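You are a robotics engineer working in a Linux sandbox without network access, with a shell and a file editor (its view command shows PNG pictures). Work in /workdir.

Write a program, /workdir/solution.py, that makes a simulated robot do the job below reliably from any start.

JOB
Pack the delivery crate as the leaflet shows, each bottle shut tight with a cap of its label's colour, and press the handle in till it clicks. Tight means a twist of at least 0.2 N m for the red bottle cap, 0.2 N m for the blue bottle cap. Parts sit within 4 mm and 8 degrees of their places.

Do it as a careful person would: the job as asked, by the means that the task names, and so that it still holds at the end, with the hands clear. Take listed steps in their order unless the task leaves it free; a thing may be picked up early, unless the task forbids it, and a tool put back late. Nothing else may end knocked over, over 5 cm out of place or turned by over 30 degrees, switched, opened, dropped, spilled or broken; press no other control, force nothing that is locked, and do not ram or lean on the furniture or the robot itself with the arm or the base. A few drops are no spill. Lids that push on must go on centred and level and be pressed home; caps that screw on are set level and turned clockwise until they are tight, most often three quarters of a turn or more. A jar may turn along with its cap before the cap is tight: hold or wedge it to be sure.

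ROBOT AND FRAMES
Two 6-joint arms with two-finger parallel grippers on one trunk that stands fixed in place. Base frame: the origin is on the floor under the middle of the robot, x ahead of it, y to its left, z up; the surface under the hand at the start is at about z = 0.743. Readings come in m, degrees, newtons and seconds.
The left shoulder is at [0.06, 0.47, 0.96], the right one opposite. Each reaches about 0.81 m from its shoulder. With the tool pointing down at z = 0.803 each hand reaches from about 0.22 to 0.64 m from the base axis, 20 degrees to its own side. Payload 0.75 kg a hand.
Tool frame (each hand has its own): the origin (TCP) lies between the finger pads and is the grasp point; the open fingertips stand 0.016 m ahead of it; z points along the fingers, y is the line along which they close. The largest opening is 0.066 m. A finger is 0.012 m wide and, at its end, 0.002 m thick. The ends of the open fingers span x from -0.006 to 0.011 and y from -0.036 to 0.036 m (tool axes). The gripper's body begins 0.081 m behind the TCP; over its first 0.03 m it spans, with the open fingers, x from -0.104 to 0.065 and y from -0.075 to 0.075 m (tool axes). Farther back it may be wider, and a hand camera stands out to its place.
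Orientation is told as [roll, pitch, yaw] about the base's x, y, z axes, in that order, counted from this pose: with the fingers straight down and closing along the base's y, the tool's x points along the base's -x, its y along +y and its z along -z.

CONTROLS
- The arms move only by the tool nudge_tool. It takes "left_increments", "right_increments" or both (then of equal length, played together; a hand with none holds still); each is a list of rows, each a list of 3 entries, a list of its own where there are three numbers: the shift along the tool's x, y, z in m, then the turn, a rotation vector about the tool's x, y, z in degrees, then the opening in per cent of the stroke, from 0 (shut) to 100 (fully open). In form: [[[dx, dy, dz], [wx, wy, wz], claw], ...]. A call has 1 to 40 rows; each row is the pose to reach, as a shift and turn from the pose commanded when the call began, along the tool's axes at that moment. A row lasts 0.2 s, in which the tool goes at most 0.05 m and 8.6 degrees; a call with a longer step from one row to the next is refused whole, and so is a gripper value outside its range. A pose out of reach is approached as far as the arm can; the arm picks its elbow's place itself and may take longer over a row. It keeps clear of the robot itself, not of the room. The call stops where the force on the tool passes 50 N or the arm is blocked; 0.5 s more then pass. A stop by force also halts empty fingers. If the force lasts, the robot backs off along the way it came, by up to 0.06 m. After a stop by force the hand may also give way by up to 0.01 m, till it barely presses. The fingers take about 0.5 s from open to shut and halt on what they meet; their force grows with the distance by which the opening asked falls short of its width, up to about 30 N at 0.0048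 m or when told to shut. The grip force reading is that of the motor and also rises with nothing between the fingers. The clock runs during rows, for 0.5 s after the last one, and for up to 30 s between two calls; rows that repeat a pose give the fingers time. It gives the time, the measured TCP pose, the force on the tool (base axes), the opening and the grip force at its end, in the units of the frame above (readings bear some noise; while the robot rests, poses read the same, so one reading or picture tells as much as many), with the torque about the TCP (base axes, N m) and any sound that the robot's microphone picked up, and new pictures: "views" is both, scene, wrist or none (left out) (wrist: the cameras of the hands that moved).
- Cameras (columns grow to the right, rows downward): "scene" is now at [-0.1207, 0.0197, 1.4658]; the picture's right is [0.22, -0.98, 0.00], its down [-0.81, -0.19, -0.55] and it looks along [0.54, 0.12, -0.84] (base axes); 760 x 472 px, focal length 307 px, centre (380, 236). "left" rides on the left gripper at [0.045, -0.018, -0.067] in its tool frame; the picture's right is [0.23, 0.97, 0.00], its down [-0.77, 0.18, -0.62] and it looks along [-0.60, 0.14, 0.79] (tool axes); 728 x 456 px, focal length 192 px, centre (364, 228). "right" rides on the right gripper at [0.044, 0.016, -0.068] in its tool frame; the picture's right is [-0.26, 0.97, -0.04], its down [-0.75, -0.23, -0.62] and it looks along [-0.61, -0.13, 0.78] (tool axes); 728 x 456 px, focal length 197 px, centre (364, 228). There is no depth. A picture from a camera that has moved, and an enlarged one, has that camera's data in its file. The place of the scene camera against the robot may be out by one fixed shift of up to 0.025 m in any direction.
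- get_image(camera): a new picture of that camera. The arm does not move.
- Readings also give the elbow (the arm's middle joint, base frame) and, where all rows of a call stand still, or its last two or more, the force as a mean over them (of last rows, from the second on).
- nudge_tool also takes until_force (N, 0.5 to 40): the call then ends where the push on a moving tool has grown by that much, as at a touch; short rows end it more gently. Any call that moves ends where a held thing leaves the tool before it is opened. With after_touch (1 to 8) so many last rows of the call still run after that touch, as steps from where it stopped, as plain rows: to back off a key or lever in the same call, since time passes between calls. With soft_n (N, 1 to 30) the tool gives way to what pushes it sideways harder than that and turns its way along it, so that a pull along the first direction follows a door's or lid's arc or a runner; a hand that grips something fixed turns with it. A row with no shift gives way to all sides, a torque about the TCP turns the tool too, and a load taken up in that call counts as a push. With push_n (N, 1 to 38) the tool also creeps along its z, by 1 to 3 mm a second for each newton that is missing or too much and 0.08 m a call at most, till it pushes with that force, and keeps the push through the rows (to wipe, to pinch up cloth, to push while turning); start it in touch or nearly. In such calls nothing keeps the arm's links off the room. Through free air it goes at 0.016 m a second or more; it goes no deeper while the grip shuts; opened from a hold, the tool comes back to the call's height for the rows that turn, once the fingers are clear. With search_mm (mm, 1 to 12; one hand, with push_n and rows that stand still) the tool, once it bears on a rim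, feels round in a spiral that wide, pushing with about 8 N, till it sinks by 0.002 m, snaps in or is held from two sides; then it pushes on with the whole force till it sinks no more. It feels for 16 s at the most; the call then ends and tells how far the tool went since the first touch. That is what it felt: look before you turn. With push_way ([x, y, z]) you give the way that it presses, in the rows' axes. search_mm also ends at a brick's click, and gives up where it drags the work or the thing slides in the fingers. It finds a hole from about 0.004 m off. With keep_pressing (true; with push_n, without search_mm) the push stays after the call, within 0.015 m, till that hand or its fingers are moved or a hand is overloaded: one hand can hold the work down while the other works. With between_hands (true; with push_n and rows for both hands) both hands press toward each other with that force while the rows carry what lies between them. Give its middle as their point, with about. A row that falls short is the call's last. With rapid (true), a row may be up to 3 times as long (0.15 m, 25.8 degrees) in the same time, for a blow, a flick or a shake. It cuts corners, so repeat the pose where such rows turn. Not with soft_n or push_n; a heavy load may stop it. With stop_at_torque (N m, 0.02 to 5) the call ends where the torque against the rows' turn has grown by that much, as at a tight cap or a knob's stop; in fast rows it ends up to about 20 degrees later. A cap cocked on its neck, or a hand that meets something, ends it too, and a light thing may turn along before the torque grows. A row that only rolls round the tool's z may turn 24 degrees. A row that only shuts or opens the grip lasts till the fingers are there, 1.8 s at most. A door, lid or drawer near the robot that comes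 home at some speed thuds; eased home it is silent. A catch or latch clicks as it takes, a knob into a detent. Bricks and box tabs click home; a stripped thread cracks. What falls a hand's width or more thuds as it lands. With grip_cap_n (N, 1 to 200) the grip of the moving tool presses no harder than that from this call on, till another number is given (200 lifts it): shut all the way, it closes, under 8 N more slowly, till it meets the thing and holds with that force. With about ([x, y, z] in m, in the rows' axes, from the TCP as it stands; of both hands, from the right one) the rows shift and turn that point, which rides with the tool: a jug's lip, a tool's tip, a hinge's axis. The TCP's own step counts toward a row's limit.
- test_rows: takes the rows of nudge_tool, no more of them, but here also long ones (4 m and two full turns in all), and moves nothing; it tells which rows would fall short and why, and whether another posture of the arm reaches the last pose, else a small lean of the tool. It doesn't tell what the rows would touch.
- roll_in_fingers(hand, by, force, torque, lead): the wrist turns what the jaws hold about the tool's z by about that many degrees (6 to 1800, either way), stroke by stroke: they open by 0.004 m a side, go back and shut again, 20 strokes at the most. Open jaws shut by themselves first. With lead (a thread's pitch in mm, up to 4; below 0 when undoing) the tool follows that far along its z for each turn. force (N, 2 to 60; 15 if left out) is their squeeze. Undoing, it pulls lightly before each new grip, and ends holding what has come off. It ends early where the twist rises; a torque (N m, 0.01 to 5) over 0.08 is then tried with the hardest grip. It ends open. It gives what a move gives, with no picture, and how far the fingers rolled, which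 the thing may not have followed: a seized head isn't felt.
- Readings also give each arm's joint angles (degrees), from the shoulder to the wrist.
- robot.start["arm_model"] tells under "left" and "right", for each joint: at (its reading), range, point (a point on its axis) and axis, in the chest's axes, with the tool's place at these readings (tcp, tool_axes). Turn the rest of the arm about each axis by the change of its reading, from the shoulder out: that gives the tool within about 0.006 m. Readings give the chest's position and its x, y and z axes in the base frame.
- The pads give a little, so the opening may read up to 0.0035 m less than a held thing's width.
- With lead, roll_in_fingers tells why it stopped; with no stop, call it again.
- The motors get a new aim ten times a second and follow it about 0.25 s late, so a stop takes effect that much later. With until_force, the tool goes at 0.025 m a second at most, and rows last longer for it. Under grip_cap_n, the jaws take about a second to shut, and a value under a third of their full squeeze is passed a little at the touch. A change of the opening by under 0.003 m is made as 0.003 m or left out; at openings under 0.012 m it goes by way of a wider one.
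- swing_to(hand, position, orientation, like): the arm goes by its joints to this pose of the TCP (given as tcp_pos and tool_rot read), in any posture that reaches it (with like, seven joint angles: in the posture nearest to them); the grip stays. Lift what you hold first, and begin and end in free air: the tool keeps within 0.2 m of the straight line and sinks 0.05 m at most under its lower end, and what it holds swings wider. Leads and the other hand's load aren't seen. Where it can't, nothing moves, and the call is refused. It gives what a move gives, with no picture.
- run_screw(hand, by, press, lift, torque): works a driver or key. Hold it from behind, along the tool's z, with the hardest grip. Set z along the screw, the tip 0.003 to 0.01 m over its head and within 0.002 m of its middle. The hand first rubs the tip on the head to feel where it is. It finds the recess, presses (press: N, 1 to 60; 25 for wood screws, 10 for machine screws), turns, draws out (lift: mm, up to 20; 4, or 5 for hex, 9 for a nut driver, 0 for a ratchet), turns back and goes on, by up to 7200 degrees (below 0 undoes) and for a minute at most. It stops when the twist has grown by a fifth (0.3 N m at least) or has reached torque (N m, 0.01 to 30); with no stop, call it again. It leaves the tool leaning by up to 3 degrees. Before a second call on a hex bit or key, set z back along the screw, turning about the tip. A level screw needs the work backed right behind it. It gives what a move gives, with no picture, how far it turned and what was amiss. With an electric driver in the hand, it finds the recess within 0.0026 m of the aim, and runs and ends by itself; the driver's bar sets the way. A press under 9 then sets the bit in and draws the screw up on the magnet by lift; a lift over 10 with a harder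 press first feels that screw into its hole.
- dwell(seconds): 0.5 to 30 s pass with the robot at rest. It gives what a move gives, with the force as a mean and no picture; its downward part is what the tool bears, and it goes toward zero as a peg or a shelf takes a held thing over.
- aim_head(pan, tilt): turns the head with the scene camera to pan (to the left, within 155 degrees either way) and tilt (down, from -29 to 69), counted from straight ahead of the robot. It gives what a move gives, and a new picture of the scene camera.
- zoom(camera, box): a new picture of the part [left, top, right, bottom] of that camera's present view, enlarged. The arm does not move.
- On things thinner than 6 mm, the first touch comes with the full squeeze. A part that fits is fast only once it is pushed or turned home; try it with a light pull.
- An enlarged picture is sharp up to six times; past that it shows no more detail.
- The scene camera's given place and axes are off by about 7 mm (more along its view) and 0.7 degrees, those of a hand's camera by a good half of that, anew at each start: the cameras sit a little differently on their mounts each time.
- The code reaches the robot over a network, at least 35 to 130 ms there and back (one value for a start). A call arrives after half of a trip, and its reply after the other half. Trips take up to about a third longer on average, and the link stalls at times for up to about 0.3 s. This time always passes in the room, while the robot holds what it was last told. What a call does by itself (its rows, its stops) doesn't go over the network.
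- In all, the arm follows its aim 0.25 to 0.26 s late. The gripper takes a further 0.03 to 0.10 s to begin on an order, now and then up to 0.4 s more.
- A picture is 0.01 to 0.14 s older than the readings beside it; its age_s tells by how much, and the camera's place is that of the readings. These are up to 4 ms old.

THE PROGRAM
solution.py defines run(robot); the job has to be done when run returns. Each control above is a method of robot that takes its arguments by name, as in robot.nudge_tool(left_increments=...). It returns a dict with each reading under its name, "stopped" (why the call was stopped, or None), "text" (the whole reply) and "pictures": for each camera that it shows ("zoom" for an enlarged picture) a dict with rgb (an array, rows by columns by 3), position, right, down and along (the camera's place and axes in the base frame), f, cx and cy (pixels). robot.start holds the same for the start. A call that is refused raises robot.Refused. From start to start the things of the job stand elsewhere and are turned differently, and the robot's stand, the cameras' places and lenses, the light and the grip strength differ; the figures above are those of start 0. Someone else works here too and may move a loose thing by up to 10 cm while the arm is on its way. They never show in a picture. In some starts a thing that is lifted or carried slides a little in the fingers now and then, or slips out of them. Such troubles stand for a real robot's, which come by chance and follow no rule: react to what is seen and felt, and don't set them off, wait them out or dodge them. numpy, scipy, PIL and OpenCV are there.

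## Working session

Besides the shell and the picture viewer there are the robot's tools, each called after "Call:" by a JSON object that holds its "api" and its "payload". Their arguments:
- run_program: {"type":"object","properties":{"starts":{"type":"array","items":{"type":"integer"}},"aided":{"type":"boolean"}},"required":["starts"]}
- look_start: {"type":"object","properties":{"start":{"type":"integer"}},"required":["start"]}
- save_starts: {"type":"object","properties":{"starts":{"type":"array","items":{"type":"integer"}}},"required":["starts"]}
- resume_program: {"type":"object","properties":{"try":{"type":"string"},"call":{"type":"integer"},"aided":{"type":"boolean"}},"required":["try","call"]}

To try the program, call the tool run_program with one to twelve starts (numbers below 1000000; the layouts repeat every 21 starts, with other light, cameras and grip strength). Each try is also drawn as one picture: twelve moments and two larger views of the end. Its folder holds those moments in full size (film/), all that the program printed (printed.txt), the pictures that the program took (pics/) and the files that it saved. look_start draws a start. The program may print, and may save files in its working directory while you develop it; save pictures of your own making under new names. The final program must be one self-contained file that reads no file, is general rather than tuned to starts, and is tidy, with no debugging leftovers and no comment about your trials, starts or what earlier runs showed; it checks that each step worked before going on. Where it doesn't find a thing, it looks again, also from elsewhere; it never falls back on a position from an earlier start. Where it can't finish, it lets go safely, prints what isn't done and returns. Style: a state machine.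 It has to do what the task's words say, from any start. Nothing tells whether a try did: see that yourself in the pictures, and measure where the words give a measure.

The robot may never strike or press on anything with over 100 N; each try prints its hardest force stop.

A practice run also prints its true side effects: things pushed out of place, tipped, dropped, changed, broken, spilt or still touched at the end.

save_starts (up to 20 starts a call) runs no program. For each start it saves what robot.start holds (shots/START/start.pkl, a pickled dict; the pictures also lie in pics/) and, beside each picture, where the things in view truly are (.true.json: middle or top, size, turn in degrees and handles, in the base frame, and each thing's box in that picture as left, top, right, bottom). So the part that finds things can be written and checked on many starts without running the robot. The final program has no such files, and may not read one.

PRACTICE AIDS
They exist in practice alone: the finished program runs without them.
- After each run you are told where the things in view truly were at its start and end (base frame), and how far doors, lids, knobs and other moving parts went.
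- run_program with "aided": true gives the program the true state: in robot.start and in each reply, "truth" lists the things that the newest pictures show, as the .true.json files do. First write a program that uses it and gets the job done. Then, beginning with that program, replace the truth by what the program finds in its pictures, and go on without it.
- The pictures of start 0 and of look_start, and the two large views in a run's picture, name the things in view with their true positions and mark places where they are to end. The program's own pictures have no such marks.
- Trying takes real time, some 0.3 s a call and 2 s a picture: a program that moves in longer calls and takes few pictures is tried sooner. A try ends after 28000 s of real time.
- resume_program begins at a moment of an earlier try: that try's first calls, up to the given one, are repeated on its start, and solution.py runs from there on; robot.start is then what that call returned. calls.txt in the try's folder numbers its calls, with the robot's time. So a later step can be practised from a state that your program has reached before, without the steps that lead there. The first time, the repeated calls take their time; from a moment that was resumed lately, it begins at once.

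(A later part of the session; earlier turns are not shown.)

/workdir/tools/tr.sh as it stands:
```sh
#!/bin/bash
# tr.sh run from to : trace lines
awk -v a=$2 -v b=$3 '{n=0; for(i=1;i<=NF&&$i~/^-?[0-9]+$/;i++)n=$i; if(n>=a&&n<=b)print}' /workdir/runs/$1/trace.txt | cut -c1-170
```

```bash
cd /workdir && cat src/models.py; cat exp/e23.py; ls runs/050_start4203 | head -30
```

```text
# ---------------------------------------------------------------- shapes

GREEN, WOOD, RED, BLUE, CYAN, BROWN, GREY, YELLOW, BLACK, DARK, OPAQUE, CLEAR = range(12)


class Solid:
    """A convex piece of one colour, given by its corners in mm.

    OPAQUE pieces only hide what is behind them, CLEAR ones only take up room."""

    def __init__(self, corners, colour, traced=True):
        self.corners = np.asarray(corners, float) * MM
        self.colour = colour
        self.traced = traced and colour < OPAQUE
        self.middle = (self.corners.min(0) + self.corners.max(0)) / 2
        self.radius = np.linalg.norm(self.corners - self.middle, axis=1).max()
        hull = ConvexHull(self.corners)
        planes, face = np.unique(np.round(hull.equations, 6) + 0.0, axis=0, return_inverse=True)
        self.normals, self.offsets = planes[:, :3], -planes[:, 3]
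        self.edges = []
        for i, (triangle, others) in enumerate(zip(hull.simplices, hull.neighbors)):
            for k, j in enumerate(others):
                sides = self.normals[face[i]], self.normals[face[j]]
                if j > i and sides[0] @ sides[1] < 0.99999:
                    self.edges.append((*self.corners[np.delete(triangle, k)], *sides))

    def edge_points(self, spacing):
        """Rows of point, direction of its edge and the normals of the two faces there."""
        rows = []
        for a, b, n1, n2 in self.edges:
            count = max(1, round(norm(b - a) / spacing))
            rows += [(a + (b - a) * (k + 0.5) / count, unit(b - a), n1, n2) for k in range(count)]
        return np.array(rows)


class Shape:
    """A rigid set of solids with its origin in the middle of its foot."""

    def __init__(self, name, solids, symmetry=1, colour=WOOD, mass=0.02):
        self.name, self.solids, self.symmetry, self.colour, self.mass = name, solids, symmetry, colour, mass
        self.corners = np.vstack([s.corners for s in solids])
        self.low, self.high = self.corners.min(0), self.corners.max(0)
        self.middle, self.radius = (self.low + self.high) / 2, norm(self.high - self.low) / 2
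        self.normals, self.offsets = np.vstack([s.normals for s in solids]), np.hstack([s.offsets for s in solids])
        self.core = np.array([s.middle for s in solids])
        self.first_faces = np.cumsum([0] + [len(s.offsets) for s in solids[:-1]])
        traced = [(s.edge_points(2 * MM), s.colour) for s in solids if s.traced]
        self.trace = np.vstack([np.zeros((0, 4, 3))] + [rows for rows, _ in traced])
        self.trace_colour = np.array([colour for rows, colour in traced for _ in rows], int)
        skin = np.vstack([self.corners] + [s.edge_points(5 * MM)[:, 0] for s in solids])
        self.skin = skin[np.unique(np.round(skin / (4 * MM)), axis=0, return_index=True)[1]]
        points = qmc.scale(qmc.Halton(3, scramble=False).random(1200), self.low, self.high)
        inside = np.array([(points @ s.normals.T < s.offsets).all(1) & (s.colour < OPAQUE) for s in solids])
        rows = np.flatnonzero(inside.any(0))[:100]
        self.flesh, self.flesh_colour = points[rows], np.array([solids[k].colour for k in inside.argmax(0)[rows]], int)


def span(extent):
    return (-extent / 2, extent / 2) if np.isscalar(extent) else extent


def box(x, y, z):
    return list(itertools.product(span(x), span(y), span(z)))


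def plate(x, y, z):
    return list(itertools.product(span(x), span(y), [z]))


def ring(diameter, z, sides=40):
    return [(diameter / 2 * math.cos(a), diameter / 2 * math.sin(a), z)
            for a in np.arange(sides) * 2 * math.pi / sides]


def rounded_square(side, radius, z):
    core = side / 2 - radius
    return [(i * (core + radius * math.cos(a)), j * (core + radius * math.sin(a)), z)
            for i in (-1, 1) for j in (-1, 1) for a in np.linspace(0, math.pi / 2, 6)]


FLOOR, RIM = 10, 64.2


def crate_shape():
    wall = (FLOOR, RIM)
    solids = [Solid(box(173.8, 139.8, (0, FLOOR)), WOOD)]
    for s, colour in ((-1, RED), (1, BLUE)):
        solids += [Solid(box(159.6, (62.3 * s, 69.9 * s), wall), WOOD),
                   Solid(box(27.2, (58.5 * s, 62.3 * s), wall), WOOD),
                   Solid(box((79.8 * s, 86.9 * s), 139.8, wall), colour),
                   Solid(box((97 * s, 101 * s), 29, (24, 57)), OPAQUE)]
        for t in (-1, 1):
            solids += [Solid(box((75.8 * s, 79.8 * s), (3.4 * t, 62.3 * t), wall), colour),
                       Solid(box((20.3 * t, 75.8 * t), (58.5 * s, 62.3 * s), wall), WOOD),
                       Solid(box((86.9 * s, 97 * s), (10.6 * t, 14.5 * t), (24, 57)), OPAQUE)]
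    return Shape("crate", solids)


def bottle_shape(name, label, drink):
    def body(side, *heights):
        return [corner for z in heights for corner in rounded_square(side, 8.3, z)]

    brim = rounded_square(45.5, 16, 106)
    return Shape(name, [Solid(body(51, 3.5, 55), drink), Solid(body(53.7, 55, 92.1), label),
                        Solid(body(53.3, 92.1) + rounded_square(48, 9, 98) + brim, drink),
                        Solid(brim + ring(35, 115, 16), drink, traced=False),
                        Solid(body(53.7, 0, 55), CLEAR),
                        Solid(ring(30, 115, 16) + ring(30, 137.7, 16), CLEAR)], symmetry=4, colour=label, mass=0.265)


def cap_shape(name, colour):
    return Shape(name, [Solid(ring(35.4, 0) + ring(35.4, 16.1), colour)], symmetry=0, colour=colour)


def handle_shape():
    bar = [(x, y, 161.3 + z) for x in (-87.6, 87.6) for y, z, _ in ring(19.7, 0, 24)]
    legs = [Solid(box((87.6 * s, 96.1 * s), 19.6, (0.6, 174)), WOOD) for s in (-1, 1)]
    return Shape("handle", legs + [Solid(bar, BROWN)], symmetry=2)


def finger_shape(s):
    """The finger on the side s of the tool's y, with the jaws shut."""
    tip = plate((-1.8, 8.0), (0.1 * s, 1.7 * s), 16)
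    waist = plate((-17.7, 16.9), (4.5 * s, 21.6 * s), -28.6)
    root = plate((-27.6, 34.4), (5 * s, 30 * s), -52)
    return Shape("finger", [Solid(tip + waist, BLACK), Solid(waist + root, OPAQUE),
                            Solid(root + plate((-30, 29), (6 * s, 30 * s), -84), OPAQUE)])


CRATE = crate_shape()
LONG_DIVIDER = Shape("long divider", [Solid(box(157.6, 6, (0, 23.7)), WOOD), Solid(box(27.1, 6, (23.7, 48)), WOOD)]
                     + [Solid(box((20.4 * s, 78.8 * s), 6, (23.7, 48)), WOOD) for s in (-1, 1)], symmetry=2)
SHORT_DIVIDER = Shape("short divider", [Solid(box(123.6, 6, (24.1, 48)), WOOD)]
                      + [Solid(box((3.4 * s, 61.8 * s), 6, (0, 24.1)), WOOD) for s in (-1, 1)], symmetry=2)
DIVIDERS = LONG_DIVIDER, SHORT_DIVIDER
STAND = Shape("stand", [Solid(box(80, 103.6, (0, 5.5)), WOOD)]
              + [Solid(box(80, (y + 3.8 * s, y + 11.6 * s), (5.5, 18.8)), WOOD) for y in (-40, 0, 40) for s in (-1, 1)],
              symmetry=2)
ICE_PACK = Shape("ice pack", [Solid(box(53.6, 25.6, (0, 85.7)) + plate(47.8, 20, 89.3), CYAN),
                              Solid(ring(12, 89.3, 12) + ring(12, 96, 12), GREY)], symmetry=2, colour=CYAN)
BOTTLE = {RED: bottle_shape("red bottle", RED, DARK), BLUE: bottle_shape("blue bottle", BLUE, WOOD)}
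CAP = {RED: cap_shape("red cap", RED), BLUE: cap_shape("blue cap", BLUE)}
HANDLE = handle_shape()
FINGERS = {s: finger_shape(s) for s in (-1, 1)}
PALM = Shape("palm", [Solid(box((-32, 36), 156, (-118, -80)), OPAQUE),
                      Solid(box((-108, -30), 50, (-152, -94)), OPAQUE),
                      Solid(box((-34, 24), 60, (-225, -118)), OPAQUE)])
LENS_HOUSING = Shape("camera", [Solid(box(22, 22, (-24, -1)), OPAQUE)])
LIMB = Shape("limb", [Solid(box(64, 80, (-20, 320)), OPAQUE)])
PLATFORM = Shape("platform", [Solid(box((-300, 170), 1160, (800, 840)), OPAQUE)])
# practice of the recoveries: the harness lets go of a load part-way through a carry. layout: [(kind, nth carry of that kind, share of the way)]
DROPS={3:[('LD',1,.55),('IP',1,.6)],14:[('SD',2,.55),('IP',2,.6)],13:[('IP',1,.6),('IP',3,.7)],8:[('SD',2,.7),('IP',1,.6)],6:[('SD',1,.5),('IP',1,.6)],7:[('LD',1,.5),('IP',1,.7)]}
def run(robot):
    R=Rec(robot); job=Job(R)
    c=np.mean([t['centre'][:2] for t in robot.start['truth'] if 'ice' in t['name']],0); s=min(range(21),key=lambda k:norm(c-ICES[k]))
    plan=list(DROPS.get(s%21,[])); count=collections.Counter(); _t=Job.travel
    def travel(j,arm,q):
        if arm.load:
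            k=short(arm.load); count[k]+=1
            for d in plan:
                if d[:2]==(k,count[k]):
                    arm.trim=np.eye(4); P=j.planner.route(arm,q); arm.follow(P[:max(1,round(len(P)*d[2]))]); arm.set_jaws(min(STROKE,arm.width+.03)); R.dwell(seconds=1); raise Setback('practice drop')
        _t(j,arm,q)
    Job.travel=travel
    instrument(R,job,pics=False,stop=lambda j,name:bool(plan) and all(s.done for s in j.steps[2]) or R.n>1500); drive(R,job)
ICES=[[0.55, 0.226], [0.569, -0.239], [0.589, 0.226], [0.502, 0.377], [0.398, 0.161], [0.573, 0.048], [0.409, 0.191], [0.526, 0.224], [0.662, 0.245], [0.647, -0.077], [0.607, -0.176], [0.458, 0.129], [0.543, 0.177], [0.463, 0.004], [0.604, 0.203], [0.581, -0.109], [0.592, 0.085], [0.416, 0.012], [0.689, -0.069], [0.612, -0.058], [0.666, -0.086]]
calls.txt
film
film.png
log.pkl
pics
printed.txt
s0.pkl
s104.pkl
s105.pkl
s110.pkl
s121.pkl
s122.pkl
s127.pkl
s138.pkl
s139.pkl
s150.pkl
s158.pkl
s165.pkl
s168.pkl
s174.pkl
s181.pkl
s182.pkl
s193.pkl
s200.pkl
s206.pkl
s212.pkl
s218.pkl
s224.pkl
s230.pkl
s236.pkl
```

```bash
cd /workdir && tools/tr.sh 050_start4203 60 240 | head -50; echo; tools/tr.sh 050_start4207 60 290 | head -60; cat tools/dev.py
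```

```text
62 fit 0.92 ok 
62 GRASP
64 shut 4.8
69 fit 0.83 ok 
69 BRING
72 !! SETBACK practice drop
72 RECOVER
73 shut 0
77 PLAN
81 SEARCH
88 !! found LD [445.0 171.0 786.0] lean 101 
88 PLAN
91 APPROACH left LD cost 6.2 open 62 tilt 15 36 air
97 fit 0.68 ok LD[0.3 0.6 -0.2 1.0 1.2 0.9] 
97 GRASP
99 shut 48.5
104 fit 0.67 ok LD[-0.2 -1.0 -0.1 0 0 0.1] 
104 BRING
105 move off [-0.2 -1.1 0.1 -0.2 0 0.1] F [3 -3 2] w 48.5
105 APPROACH right LD cost 2.9 open 30 tilt 54 38 air
110 fit 0.82 off [5.3 23.4 17.0 68.6 -30.2 20.2]
110 GRASP
112 shut 4.8
121 fit 0.75 LD[-0.3 0.6 2.1 0.3 0.4 -0.4] off [4.2 21.6 17.7 69.0 -29.6 20.1]
121 BRING
122 move off [1.7 0.1 -1.4 0 -0.6 -0.1] F [-1 0 0] w 4.8
122 APPROACH left LD cost 0 open 30 tilt 34 20 (0, 0, 10)
127 fit 0.82 ERR [0 0 3] LD[1.4 -1.3 1.5 0.1 -0.1 0.7] 
127 GRASP
129 shut 4.8
138 fit 0.77 ok LD[0 0.5 -2.2 0.3 -0.1 0.1] 
138 BRING
139 move off [-0.4 -1.4 71.9 0.2 0 -0.1] F [1 -1 1] w 4.8
139 ENTER
143 fit 0.74 ok LD[-0.1 0 -1.1 0 0.5 0] off [-0.3 -1.5 70.1 0.2 0.5 0.2]
144 move off [-2.1 -0.5 67.4 0 1.9 0.2] F [-4 3 1] w 4.8
145 move off [-1.7 -0.5 60.1 -0.1 2.0 0.2] F [1 -1 1] w 4.8
146 move off [0.3 0.2 43.7 0 0.2 -0.1] F [0 -1 2] w 4.8
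150 fit 0.74 ok off [0.2 0.3 43.9 0.1 0.1 0]
150 SINK
151 move off [-0.1 0.5 28.4 0 0 0.2] F [0 -1 1] w 4.8
152 move off [0 0.7 13.7 0 0.1 0.2] F [0 0 1] w 4.8
153 move off [0.3 0.9 0.1 0 0 0.3] F [-1 0 5] w 4.8
154 move off [0.7 0.7 0.1 0 -0.1 0.1] F [-1 0 8] w 4.8
158 fit 0.58 ok off [0.8 0.4 -0.4 -0.1 0 0.2]
158 RELEASE
165 fit 0.63 ok off [0.5 0 0 0 0 -0.1]
165 PLAN
168 APPROACH left SD cost 1.1 open 30 tilt 0 0 (17, 0, 10)
174 fit 0.90 ok SD[0 1.1 -0.1 0 0 -0.2] 

63 fit 0.93 ERR [4 0 -1] 
63 GRASP
65 shut 4.8
70 fit 0.95 ERR [4 1 0] 
70 BRING
72 !! thud 
73 !! SETBACK practice drop
73 RECOVER
74 shut 0
78 PLAN
83 !! shifted RB [3.0 0.8 0]
83 SEARCH
90 !! found LD [535.0 97.0 766.0] lean 180 
90 PLAN
93 APPROACH left RB cost 2.7 open 65 tilt 20 20 table
99 fit 0.84 ok 
99 GRASP
101 shut 25.5
106 fit 0.92 ok RB[0.1 -1.2 -0.3 -0.1 -0.3 -0.1] 
106 BRING
107 move off [0.1 0.9 15.1 -0.1 0 0] F [0 0 -1] w 25.5
107 SET_DOWN
111 fit 0.82 ok off [-0.1 0.1 15.4 -0.2 0 0.3]
112 move off [0.2 0.4 -0.1 -0.1 0 0.1] F [1 1 0] w 25.5
113 move off [0.3 0.2 -0.2 -0.1 0 0.1] F [-1 3 4] w 25.5
113 RELEASE
120 fit 0.76 ERR [2 1 0] RB[-1.1 0.4 0 0 0 -0.1] off [-0.7 0.8 0 0 0 0]
120 PLAN
123 APPROACH right C cost -2.4 open 35 tilt 0 0 table
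131 fit 0.85 ok off [-39.8 -2.6 0 0 0 0.1]
131 GRASP
133 shut 10.5
134 move off [-36.0 -4.0 16.5 -0.4 -0.7 0.1] F [4 3 -5] w 10.5
138 fit 0.85 ERR [0 0 -4] C[1.1 -0.8 -2.4 -0.3 -1.4 0.3] off [-34.9 -4.6 14.6 -0.7 -2.1 0.4]
138 BRING
139 move off [6.0 -2.6 4.8 -0.6 -1.4 -0.3] F [4 5 -6] w 10.5
139 SET_DOWN
143 fit 0.90 ERR [0 0 -3] off [6.1 -2.1 5.0 -0.6 -1.4 -0.2]
144 move off [4.9 -1.5 -1.9 -0.4 -1.0 -0.2] F [-2 -3 9] w 10.5
145 move off [3.9 -1.2 -1.6 -0.4 -0.8 -0.2] F [-6 -5 8] w 10.5
145 RELEASE
152 fit 0.89 ok off [3.5 -1.3 0 0 0 -0.3]
152 PLAN
155 APPROACH left LD cost 4.6 open 42 tilt 10 104 air
163 fit 0.93 ok 
163 GRASP
165 shut 4.8
170 fit 0.90 ok LD[0.5 -0.2 -1.4 0.1 -0.3 0.1] 
170 BRING
171 move off [-1.2 1.9 -2.8 0 -0.4 0] F [5 -3 -3] w 4.8
171 APPROACH right LD cost 0 open 30 tilt 57 10 (0, 0, 10)
177 fit 0.89 LD[-0.3 0.4 2.5 -0.2 0.6 0.1] 
177 GRASP
179 shut 4.8
188 fit 0.95 
188 BRING
189 move off [1.0 0.8 70.1 0.2 0 0.1] F [-3 -2 0] w 4.8
189 ENTER
193 fit 0.87 ok off [1.5 0.7 70.7 0.3 -0.8 0]
194 move off [1.6 1.1 66.8 0 -1.8 -0.1] F [-3 -3 0] w 4.8
import sys,pickle,os,time,json
sys.path.insert(0,'/workdir/tools')
for _m in open('/workdir/src/ORDER').read().split():
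    exec(compile(open(f'/workdir/src/{_m}.py').read(),f'src/{_m}.py','exec'))
np.set_printoptions(suppress=True,linewidth=200,precision=2)
exec(open('/workdir/tools/common.py').read())
exec(open('/workdir/exp/rec.py').read())
def read_log(run):
    f=open(f'/workdir/runs/{run}/log.pkl','rb'); L=[]
    while True:
        try: L.append(pickle.load(f))
        except (EOFError,pickle.UnpicklingError): return L
def fat(r):
    r=dict(r)
    if r.get('pictures'): r['pictures']={k:{**v,'rgb':cv2.imdecode(v['rgb'],1)} for k,v in r['pictures'].items()}
    return r
class Diverged(BaseException): pass
class Replay:
    class Refused(Exception): pass
    def __init__(s,run,n=0): s.L=read_log(run); s.n=n; s.start=s.last=fat(s.L[0][2]); s.truth=s.start.get('truth'); s.t0=time.time()
    def __getattr__(s,n):
        def f(**k):
            s.n+=1
            if s.n>=len(s.L) or s.L[s.n][0]!=n: raise Diverged((s.n,n))
            r=fat(s.L[s.n][2])
            if 'refused' in r: raise s.Refused(r['refused'])
            if r.get('truth'): s.truth=r['truth']
            if 'time' in r: s.last=r
            return r
        return f
exec(open('/workdir/exp/trace.py').read())
def replay(run,n,first=None):
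    import glob
    first=min(int(os.path.basename(f)[1:-4]) for f in glob.glob(f'/workdir/runs/{run}/s[0-9]*.pkl')) if first is None else first
    R=Replay(run,n-first); job,name=load_state(f'/workdir/runs/{run}/s{n}.pkl',R); return R,job,getattr(job,name)
```

```bash
cd /workdir && ls runs/050_start4203/film runs/050_start4207/film; ls runs/050_start4203/pics | wc -l; cat tools/mont.py; cat tools/common.py; cat exp/trace.py
```

```text
runs/050_start4203/film:
00_0s.png
01_17s.png
02_52s.png
03_107s.png
04_152s.png
05_195s.png
06_277s.png
07_345s.png
08_476s.png
09_590s.png
10_770s.png
11_825s.png

runs/050_start4207/film:
00_0s.png
01_32s.png
02_56s.png
03_121s.png
04_156s.png
05_218s.png
06_275s.png
07_380s.png
08_472s.png
09_651s.png
10_762s.png
11_869s.png
694
import sys,cv2,numpy as np
# usage: mont.py out cols scale files...
out,cols,sc=sys.argv[1],int(sys.argv[2]),float(sys.argv[3])
ims=[]
for f in sys.argv[4:]:
    im=cv2.imread(f)
    im=cv2.resize(im,None,fx=sc,fy=sc,interpolation=cv2.INTER_AREA if sc<1 else cv2.INTER_CUBIC)
    cv2.putText(im,f.split('/')[-1][:-4],(3,12),0,0.4,(0,255,255),1)
    ims.append(im)
h=max(i.shape[0] for i in ims);w=max(i.shape[1] for i in ims)
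ims=[cv2.copyMakeBorder(i,0,h-i.shape[0],0,w-i.shape[1],0) for i in ims]
while len(ims)%cols: ims.append(np.zeros_like(ims[0]))
cv2.imwrite(out,np.vstack([np.hstack(ims[i:i+cols]) for i in range(0,len(ims),cols)]))
SCALES=np.array([1.,1.057,0.93,0.972,0.936,1.027,0.94,0.954,1.02,1.007,1.021,0.953,0.908,0.915,0.941,0.968,0.915,0.924,0.93,1.051,0.926])*1.024
TRUE_SHAPES={'long divider':LONG_DIVIDER,'short divider':SHORT_DIVIDER,'ice pack':ICE_PACK,'black coffee bottle':BOTTLE[RED],'milk coffee bottle':BOTTLE[BLUE],'red bottle cap':CAP[RED],'blue bottle cap':CAP[BLUE],'carrying handle':HANDLE,'delivery crate':CRATE,'slotted stand':STAND}
def true_bodies(things,s):
    out=[]
    for t in things:
        if t['name'] not in TRUE_SHAPES: continue
        sh=TRUE_SHAPES[t['name']]; yaw=t['yaw']*DEG+(math.pi/2 if sh is ICE_PACK else 0)
        R=rot(Z*yaw)
        if sh is HANDLE and t['tilt']>45: R=R@rot(X*math.pi/2)
        p=np.array(t['centre'])-R@sh.middle*s
        if sh is not HANDLE: p[2]=t['foot_top_z'][0]+0.0003
        out.append(Body(sh,pose(p,R),scale=s)); out[-1].centre=t['centre']
    return out
def overlay(pic,bodies,scene,k=1,gain=1.5,reach=2.5):
    im=cv2.resize(np.clip(pic.rgb*gain*100/pic.level,0,255).astype(np.uint8)[...,::-1],None,fx=k,fy=k,interpolation=cv2.INTER_CUBIC)
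    for b in bodies:
        o=Outline(b,pic,scene,2000)
        if not len(o.local): continue
        px=pic.project(b.point(o.local))[0]; off,sure=o.match(reach)
        for p,f,s,bd in zip(px,off,sure,o.border):
            c=((0,255,0) if bd else (255,255,0)) if s>0.2 and abs(f)<1.5 else (255,0,255)
            q=np.round((p+0.5)*k-0.5).astype(int)
            im[q[1]:q[1]+1+(k>1),q[0]:q[0]+1+(k>1)]=c
    return im
def sheet(ims,cols,name,sc=1):
    ims=[cv2.resize(i,None,fx=sc,fy=sc,interpolation=cv2.INTER_AREA) for i in ims]
    h=max(i.shape[0] for i in ims);w=max(i.shape[1] for i in ims)
    ims=[cv2.copyMakeBorder(i,0,h-i.shape[0],0,w-i.shape[1],0) for i in ims]
    while len(ims)%cols: ims.append(np.zeros_like(ims[0]))
    cv2.imwrite(name,np.vstack([np.hstack(ims[i:i+cols]) for i in range(0,len(ims),cols)]))
SH={'left':np.array([.06,.47,.96]),'right':np.array([.06,-.47,.96])}
def load(s,run='007'):
    L=pickle.load(open(f'runs/{run}_start{s}/log.pkl','rb')); T={}
    for _,_,r in L:
        for t in r.get('truth') or []:
            if not any(k[0]==t['name'] and norm(np.subtract(k[1],t['centre']))<.01 for k in T): T[(t['name'],tuple(t['centre']))]=t
    return L,list(T.values())


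def yaw_of(T):
    return math.atan2(T[1, 0], T[0, 0])

# ---- dev tracing: writes trace.txt, overlays and state pickles
import re, resource, traceback
def T_(*a): print(re.sub(r'-?\b0\.0\b','0',re.sub(r'\[ ','[',re.sub(r'(?<=\S) +',' ',' '.join(map(str,(_R.n,*a)))))),file=_TR,flush=True)
def short(b): return ''.join(x[0] for x in b.shape.name.upper().split())
STATES='survey plan search approach grasp bring set_down enter sink release tighten press recover inspect report'.split()
_KEEP={}
def _wrap(cls,name,make):
    o=_KEEP.setdefault((cls,name),cls.__dict__[name]); f=make(o)
    if not isinstance(f,property): f.__name__=name
    setattr(cls,name,f)
class Halt(BaseException): pass
def instrument(R,job,pics=True,out='trace.txt',stop=lambda job,name:False,save=True):
    global _R,_TR; _R=R; _TR=open(out,'w') if out else sys.stdout
    np.set_printoptions(precision=1,floatmode='fixed'); last=[]
    def off(): return rel(job.carry.thing,job.carry.goal.pose) if job.carry else np.ones(6)*999
    def err(w,t):
        B=true_bodies(R.last.get('truth') or [],w.crate.scale); c=[b for b in B if b.shape is CRATE]; m=[b for b in B if b.shape is t.shape and norm(b.middle-t.middle)<.03]
        if not(c and m): return ''
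        b=min(m,key=lambda b:norm(b.middle-t.middle)); d=((t.middle-w.crate.middle)-(np.array(b.centre)-c[0].middle))/MM
        return 'ERR %s'%d.round().astype(int) if abs(d).max()>2.2+2*(t.shape in (HANDLE,ICE_PACK)) else 'ok'
    def look(o):
        def f(*a): last[:]=o(*a); return list(last)
        return f
    def sight(o):
        def f(w,arm,t,sp,*hosts):
            before={b:b.T for b in (t,*hosts)}; r=o(w,arm,t,sp,*hosts); tr=step_to(np.eye(4),arm.trim)[:3]/MM
            T_(' fit %.2f'%r,err(w,t),*['%s%s'%(short(b),d if b is t else d[[0,1,5]]) for b in before if abs(d:=step_to(np.eye(4),inverse(before[b])@b.T)/UN).max()>.9],*['trim',tr]*int(abs(tr).max()>2),('off %s'%off()) if job.carry and job.carry.thing is t and norm(off()[:3])<100 else '')
            if pics: cv2.imwrite('a%d.jpg'%R.n,np.hstack([overlay(p,w.things,w.things)[:456] for p in last]),[cv2.IMWRITE_JPEG_QUALITY,92])
            last.clear(); return r
        return f
    def follow(o):
        def f(a,path,*b,**k):
            r=o(a,path,*b,**k); e=step_to(a.tool(path[-1]),a.hand.T)/UN; near=a.load and norm(off()[:3])<100
            if abs(e).max()>3.5 or near or abs(a.force).max()>12: T_(' move',*(['off',off()] if near else ['err',e]),'F',a.force.round().astype(int),'w %.1f'%(a.width/MM))
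            return r
        return f
    def set_jaws(o):
        def f(a,w):
            r=o(a,w)
            if not w: T_(' shut %.1f'%(a.width/MM))
            return r
        return f
    def twist(o):
        def f(a): v=o.fget(a); print('%.0f'%(v*100),end=' ',file=_TR); return v
        return property(f)
    def call(o):
        def f(s,c,**k):
            r=o(s,c,**k)
            if r.get('heard') or r.get('stopped'): T_(' !!',r.get('heard') or '',r.get('stopped') or '')
            return r
        return f
    def stock(o):
        def f(w,*a):
            b={t:t.middle for t in w.things}; o(w,*a)
            for t in b:
                if t not in w.things: T_(' !! gone',short(t),(b[t]/MM).round())
                elif norm(t.middle-b[t])>3*MM: T_(' !! shifted',short(t),(t.middle-b[t])/MM)
            for t in w.things:
                if t not in b: T_(' !! found',short(t),(t.middle/MM).round(),'lean %.0f'%(lean_of(t.pose)/DEG),err(w,t))
        return f
    def state(o):
        def f(j):
            name=o.__name__; c=j.carry
            if save: save_state((j,name),'s%d.pkl'%R.n) if not os.path.exists('s%d.pkl'%R.n) else 0
            if stop(j,name): raise Halt
            T_(name.upper(),*([c.grip.arm.side,short(c.thing),'cost %.1f open %.0f'%(c.cost,c.grip.opening/MM),'tilt %.0f %.0f'%(180-lean_of(c.thing.pose@c.grip.T)/DEG,180-lean_of(c.goal.pose@c.grip.T)/DEG),j.seat.at if j.depth else 'air' if c.onward else 'table'] if name=='approach' else []))
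            try: return o(j)
            except Setback as e: T_(' !! SETBACK',e); raise
            except Exception as e: T_(' !! ERROR',e); print(traceback.format_exc(),file=_TR); raise
        return f
    def stroke(o):
        def f(p,cap): r=o(p,cap); T_(' stroke',r[0].side,'tilt %.0f'%(180-lean_of(r[1])/DEG),r[2]); return r
        return f
    for cls,name,make in [(Workplace,'look',look),(Workplace,'sight',sight),(Workplace,'take_stock',stock),(Workplace,'search',stock),(Arm,'follow',follow),(Arm,'set_jaws',set_jaws),(Arm,'twist',twist),(Rig,'call',call),(Planner,'stroke',stroke)]+[(Job,n,state) for n in STATES]: _wrap(cls,name,make)
def drive(R,job,state='survey'):
    try: job.run(getattr(job,state))
    except Halt: pass
    except Exception: T_('!! CRASH',traceback.format_exc()); raise
    finally:
        u=resource.getrusage(0); T_('!! end %.0fs cpu %.0fs %.0f MB'%(time.time()-R.t0,u.ru_utime+u.ru_stime,u.ru_maxrss/1024),'undone',sum(not s.done for s in job.seats))
def resume(robot,run,n,**k):
    R=Rec(robot); R.n=n; job,name=load_state(f'/workdir/runs/{run}/s{n}.pkl',R); instrument(R,job,**k); return R,job,name
def tr(R,name,near=None):
    c=[x for x in R.last.get('truth') or [] if name in x['name']]
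    if near is not None and c: c=[min(c,key=lambda x:norm(np.subtract(x['centre'],near)))]
    return [(x['centre'],x['yaw'],x['tilt']) for x in c]
```

```bash
cd /workdir && ls runs/050_start4203/pics | grep png | tr '\n' ' ' | cut -c1-2500; grep -n "" runs/050_start4203/calls.txt | sed -n '130,170p' | cut -c1-90
```

```text
000_left.png 000_right.png 000_scene.png 006_scene.png 008_scene.png 009_left.png 010_right.png 011_zoom.png 012_zoom.png 013_zoom.png 014_zoom.png 015_zoom.png 018_left.png 022_left.png 026_left.png 030_left.png 034_left.png 038_left.png 043_right.png 047_right.png 050_right.png 054_right.png 058_right.png 062_right.png 066_zoom.png 067_left.png 068_right.png 073_zoom.png 074_zoom.png 075_left.png 081_zoom.png 082_zoom.png 083_left.png 095_zoom.png 096_left.png 097_right.png 098_zoom.png 099_zoom.png 100_zoom.png 101_zoom.png 103_zoom.png 104_left.png 105_right.png 106_zoom.png 107_left.png 108_right.png 113_zoom.png 114_zoom.png 115_left.png 121_zoom.png 122_zoom.png 123_left.png 128_zoom.png 129_zoom.png 130_right.png 141_zoom.png 142_zoom.png 143_right.png 148_zoom.png 149_zoom.png 150_left.png 160_zoom.png 161_zoom.png 162_left.png 165_zoom.png 166_zoom.png 167_left.png 173_zoom.png 174_zoom.png 175_left.png 181_zoom.png 182_zoom.png 184_left.png 189_zoom.png 190_zoom.png 191_left.png 192_zoom.png 193_left.png 194_right.png 199_zoom.png 200_zoom.png 201_left.png 206_zoom.png 207_zoom.png 208_left.png 212_zoom.png 213_zoom.png 214_left.png 219_zoom.png 220_zoom.png 221_left.png 225_zoom.png 226_zoom.png 227_left.png 232_zoom.png 233_zoom.png 234_left.png 238_zoom.png 239_zoom.png 240_left.png 244_zoom.png 245_zoom.png 246_left.png 251_zoom.png 252_zoom.png 253_left.png 257_zoom.png 258_zoom.png 259_left.png 263_zoom.png 264_zoom.png 265_left.png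 270_zoom.png 271_zoom.png 272_left.png 275_zoom.png 276_zoom.png 277_left.png 285_zoom.png 286_zoom.png 287_left.png 288_zoom.png 289_left.png 290_right.png 291_zoom.png 295_zoom.png 296_zoom.png 297_left.png 303_zoom.png 304_zoom.png 305_left.png 308_zoom.png 309_zoom.png 310_left.png 315_zoom.png 316_zoom.png 317_left.png 322_zoom.png 323_zoom.png 324_left.png 328_zoom.png 329_zoom.png 330_left.png 334_zoom.png 335_zoom.png 336_left.png 340_zoom.png 341_zoom.png 342_left.png 347_zoom.png 348_zoom.png 349_left.png 353_zoom.png 354_zoom.png 355_left.png 359_zoom.png 360_zoom.png 361_left.png 365_zoom.png 366_zoom.png 367_left.png 371_zoom.png 372_zoom.png 373_left.png 380_zoom.png 381_zoom.png 382_left.png 383_zoom.png 384_left.png 385_right.png 389_zoom.png 390_zoom.png 391_left.png 397_zoom.png 398_zoom.png 399_left.png 402_zoom.png 403_zoom.png 404_left.png 409_zoom.png 410_zoom.png 411_left.png 415_zoom.png 416_zoom.png 417_left.png 422_zoom.png 423_zoom.png 424_left.png 428_zoom.png 429_zoom.png 430_left.p
130:130 212.2 s nudge_tool
131:131 213.4 s nudge_tool
132:132 215.1 s nudge_tool
133:133 219.6 s nudge_tool
134:134 220.8 s nudge_tool
135:135 222.0 s dwell
136:136 222.1 s zoom
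137:137 222.3 s zoom
138:138 222.4 s get_image
139:139 226.5 s nudge_tool
140:140 227.7 s dwell
141:141 227.8 s zoom
142:142 228.0 s zoom
143:143 228.2 s get_image
144:144 230.2 s nudge_tool
145:145 231.5 s nudge_tool
146:146 233.9 s nudge_tool
147:147 235.0 s dwell
148:148 235.2 s zoom
149:149 235.4 s zoom
150:150 235.6 s get_image
151:151 238.6 s nudge_tool
152:152 239.8 s nudge_tool
153:153 241.1 s nudge_tool
154:154 242.3 s nudge_tool
155:155 243.5 s dwell
156:156 243.6 s zoom
157:157 243.8 s zoom
158:158 244.0 s get_image
159:159 246.7 s nudge_tool
160:160 248.4 s nudge_tool
161:161 250.0 s nudge_tool
162:162 251.1 s dwell
163:163 251.2 s zoom
164:164 251.4 s zoom
165:165 251.6 s get_image
166:166 253.5 s zoom
167:167 253.7 s get_image
168:168 254.0 s get_image
169:169 257.8 s swing_to
170:170 260.9 s nudge_tool
```

```bash
cd /workdir && P=runs/050_start4203/pics; python3 tools/mont.py tmp/p1.png 3 0.7 $P/141_zoom.png $P/142_zoom.png $P/143_right.png $P/165_zoom.png $P/166_zoom.png $P/167_left.png $P/189_zoom.png $P/190_zoom.png $P/191_left.png; ls runs/050_start4207/pics | grep png | tr '\n' ' ' | cut -c900-1700; tools/tr.sh 050_start4207 194 290 | grep -v move | head -40
```

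```text
ng 164_zoom.png 165_zoom.png 166_right.png 174_zoom.png 175_zoom.png 176_right.png 177_zoom.png 178_left.png 179_right.png 186_zoom.png 187_zoom.png 188_left.png 194_zoom.png 195_zoom.png 196_left.png 202_zoom.png 203_zoom.png 204_right.png 214_zoom.png 215_zoom.png 216_right.png 219_zoom.png 220_zoom.png 221_right.png 227_zoom.png 228_zoom.png 229_right.png 235_zoom.png 236_zoom.png 237_right.png 242_zoom.png 243_zoom.png 244_right.png 245_zoom.png 246_left.png 248_right.png 254_zoom.png 255_zoom.png 256_left.png 262_zoom.png 263_zoom.png 264_left.png 267_zoom.png 268_zoom.png 269_left.png 274_zoom.png 275_zoom.png 276_left.png 281_zoom.png 282_zoom.png 283_left.png 287_zoom.png 288_zoom.png 289_left.png 293_zoom.png 294_zoom.png 295_left.png 299_zoom.png 300_zoom.png 301_left.png 306_zoom
200 fit 0.88 ok off [-0.4 -0.2 43.9 0 -0.1 0.1]
200 SINK
208 fit 0.83 ok LD[0.2 0 -1.4 0 -0.5 0] off [-0.3 0.3 0.1 0.3 -0.1 0.1]
208 RELEASE
215 fit 0.86 ok off [-0.4 0.2 0.4 0 0 0.2]
215 PLAN
218 APPROACH left SD cost 2.0 open 30 tilt 20 20 (-17, 0, 10)
226 fit 0.99 
226 GRASP
228 shut 4.8
233 fit 0.97 
233 BRING
234 ENTER
238 fit 0.94 ok off [5.0 4.1 69.3 -0.1 -0.5 0.4]
245 fit 0.94 ok SD[-0.7 0 -0.1 0 1.4 0] off [0.2 -0.4 43.4 -0.2 0.9 -0.1]
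245 SINK
251 fit 0.93 ok off [-0.6 0.7 24.1 0 0.7 0.2]
252 SINK
257 fit 0.94 ok off [-0.5 0.9 24.2 0.2 0.2 0]
258 SINK
263 fit 0.93 ok off [-0.4 0.9 24.3 0 0.4 0]
264 SINK
269 fit 0.92 ok C[0.5 1.0 -0.1] off [-0.3 0.7 24.1 0.3 0.2 0]
270 SINK
275 fit 0.93 ok off [-0.4 0.6 24.1 0.5 0.8 0]
276 SINK
281 fit 0.92 ok off [-0.3 0.8 24.2 0.3 0.5 0.1]
282 SINK
287 fit 0.93 ok C[0.7 1.5 0] off [-0.5 0.8 24.2 0.3 0.7 0]
288 !! SETBACK the short divider does not go home
288 RECOVER
289 shut 4.8
```

View /workdir/tmp/p1.png

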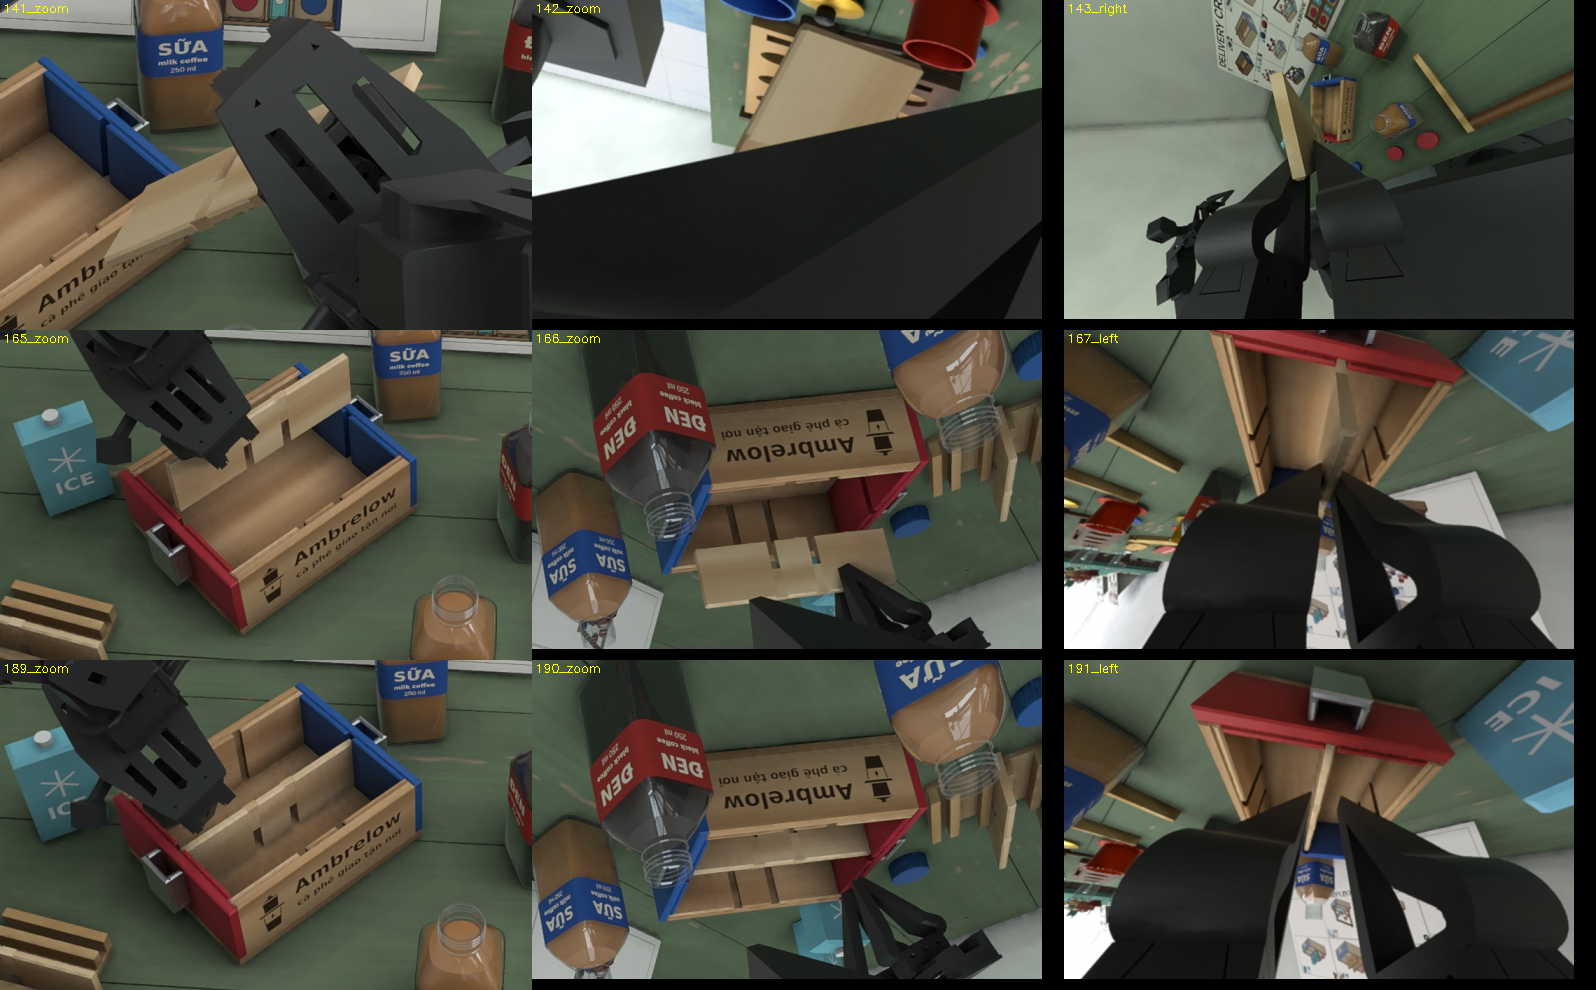

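```bash
cd /workdir && P=runs/050_start4207/pics; ls $P | grep png | tr '\n' ' ' | cut -c500-900;  python3 tools/mont.py tmp/p2.png 3 0.6 $P/186_zoom.png $P/187_zoom.png $P/188_left.png $P/219_zoom.png $P/220_zoom.png $P/221_right.png; sed -n '/^def support/,/^def hunt/p' src/vision.py | head -150; grep -n "^def \|^class " src/vision.py
```

```text
oom.png 101_zoom.png 102_zoom.png 103_zoom.png 104_zoom.png 105_left.png 106_right.png 107_zoom.png 109_left.png 110_right.png 115_zoom.png 116_zoom.png 117_left.png 123_zoom.png 124_zoom.png 125_left.png 129_zoom.png 130_zoom.png 131_left.png 138_zoom.png 139_zoom.png 140_left.png 141_zoom.png 143_left.png 144_right.png 151_zoom.png 152_zoom.png 153_right.png 159_zoom.png 160_zoom.png 161_right.pn
def support(body, pictures, scene):
    """The share of a body's outline that the pictures bear out, and how many of its points they should show."""
    outlines = [Outline(body, picture, scene, 200) for picture in pictures]
    length = sum(o.length for o in outlines)
    return sum(o.agreement() * o.length for o in outlines) / max(1, length), length


def sharpest(pictures, point, count=4):
    """The pictures that show a point best."""
    def worth(picture):
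        eye, (pixel, depth) = picture.eye.pose[:3, 3], picture.project(point)
        shown = depth > 0 and picture.contains(pixel) and cast(eye, (point - eye)[None], picture.robot_parts)[0][0] > 1
        return shown * picture.f / norm(point - eye)

    return [picture for picture in sorted(pictures, key=worth)[-count:] if worth(picture)]


def hunt(shape, rest, scale, table, view, pictures, scene):
5:class Frame:
23:class Body(Frame):
69:def colour_table():
84:def chroma(rgb):
89:def camera_pose(data):
94:class Picture:
191:def cast(eye, rays, bodies):
229:class Outline:
312:class Unknown:
339:class UnknownScale:
355:class UnknownLinkage:
382:def loose(shift, turn):
386:def sliding(shift, turn, rise=0.0):
390:def fit(pictures, bodies, unknowns, scene, reaches=(6, 4, 2.5, 1.5, 1), most=400):
425:def seek(frame, spread, pictures, bodies, scene, count=1200, pivot=None):
452:def support(body, pictures, scene):
459:def sharpest(pictures, point, count=4):
469:def hunt(shape, rest, scale, table, view, pictures, scene):
498:def gain(body, pictures, scene):
509:class Clues:
530:def tumble(shape, scale, rest, level, spot, clues, scene, random):
554:def hollowness(cap, pictures):
```

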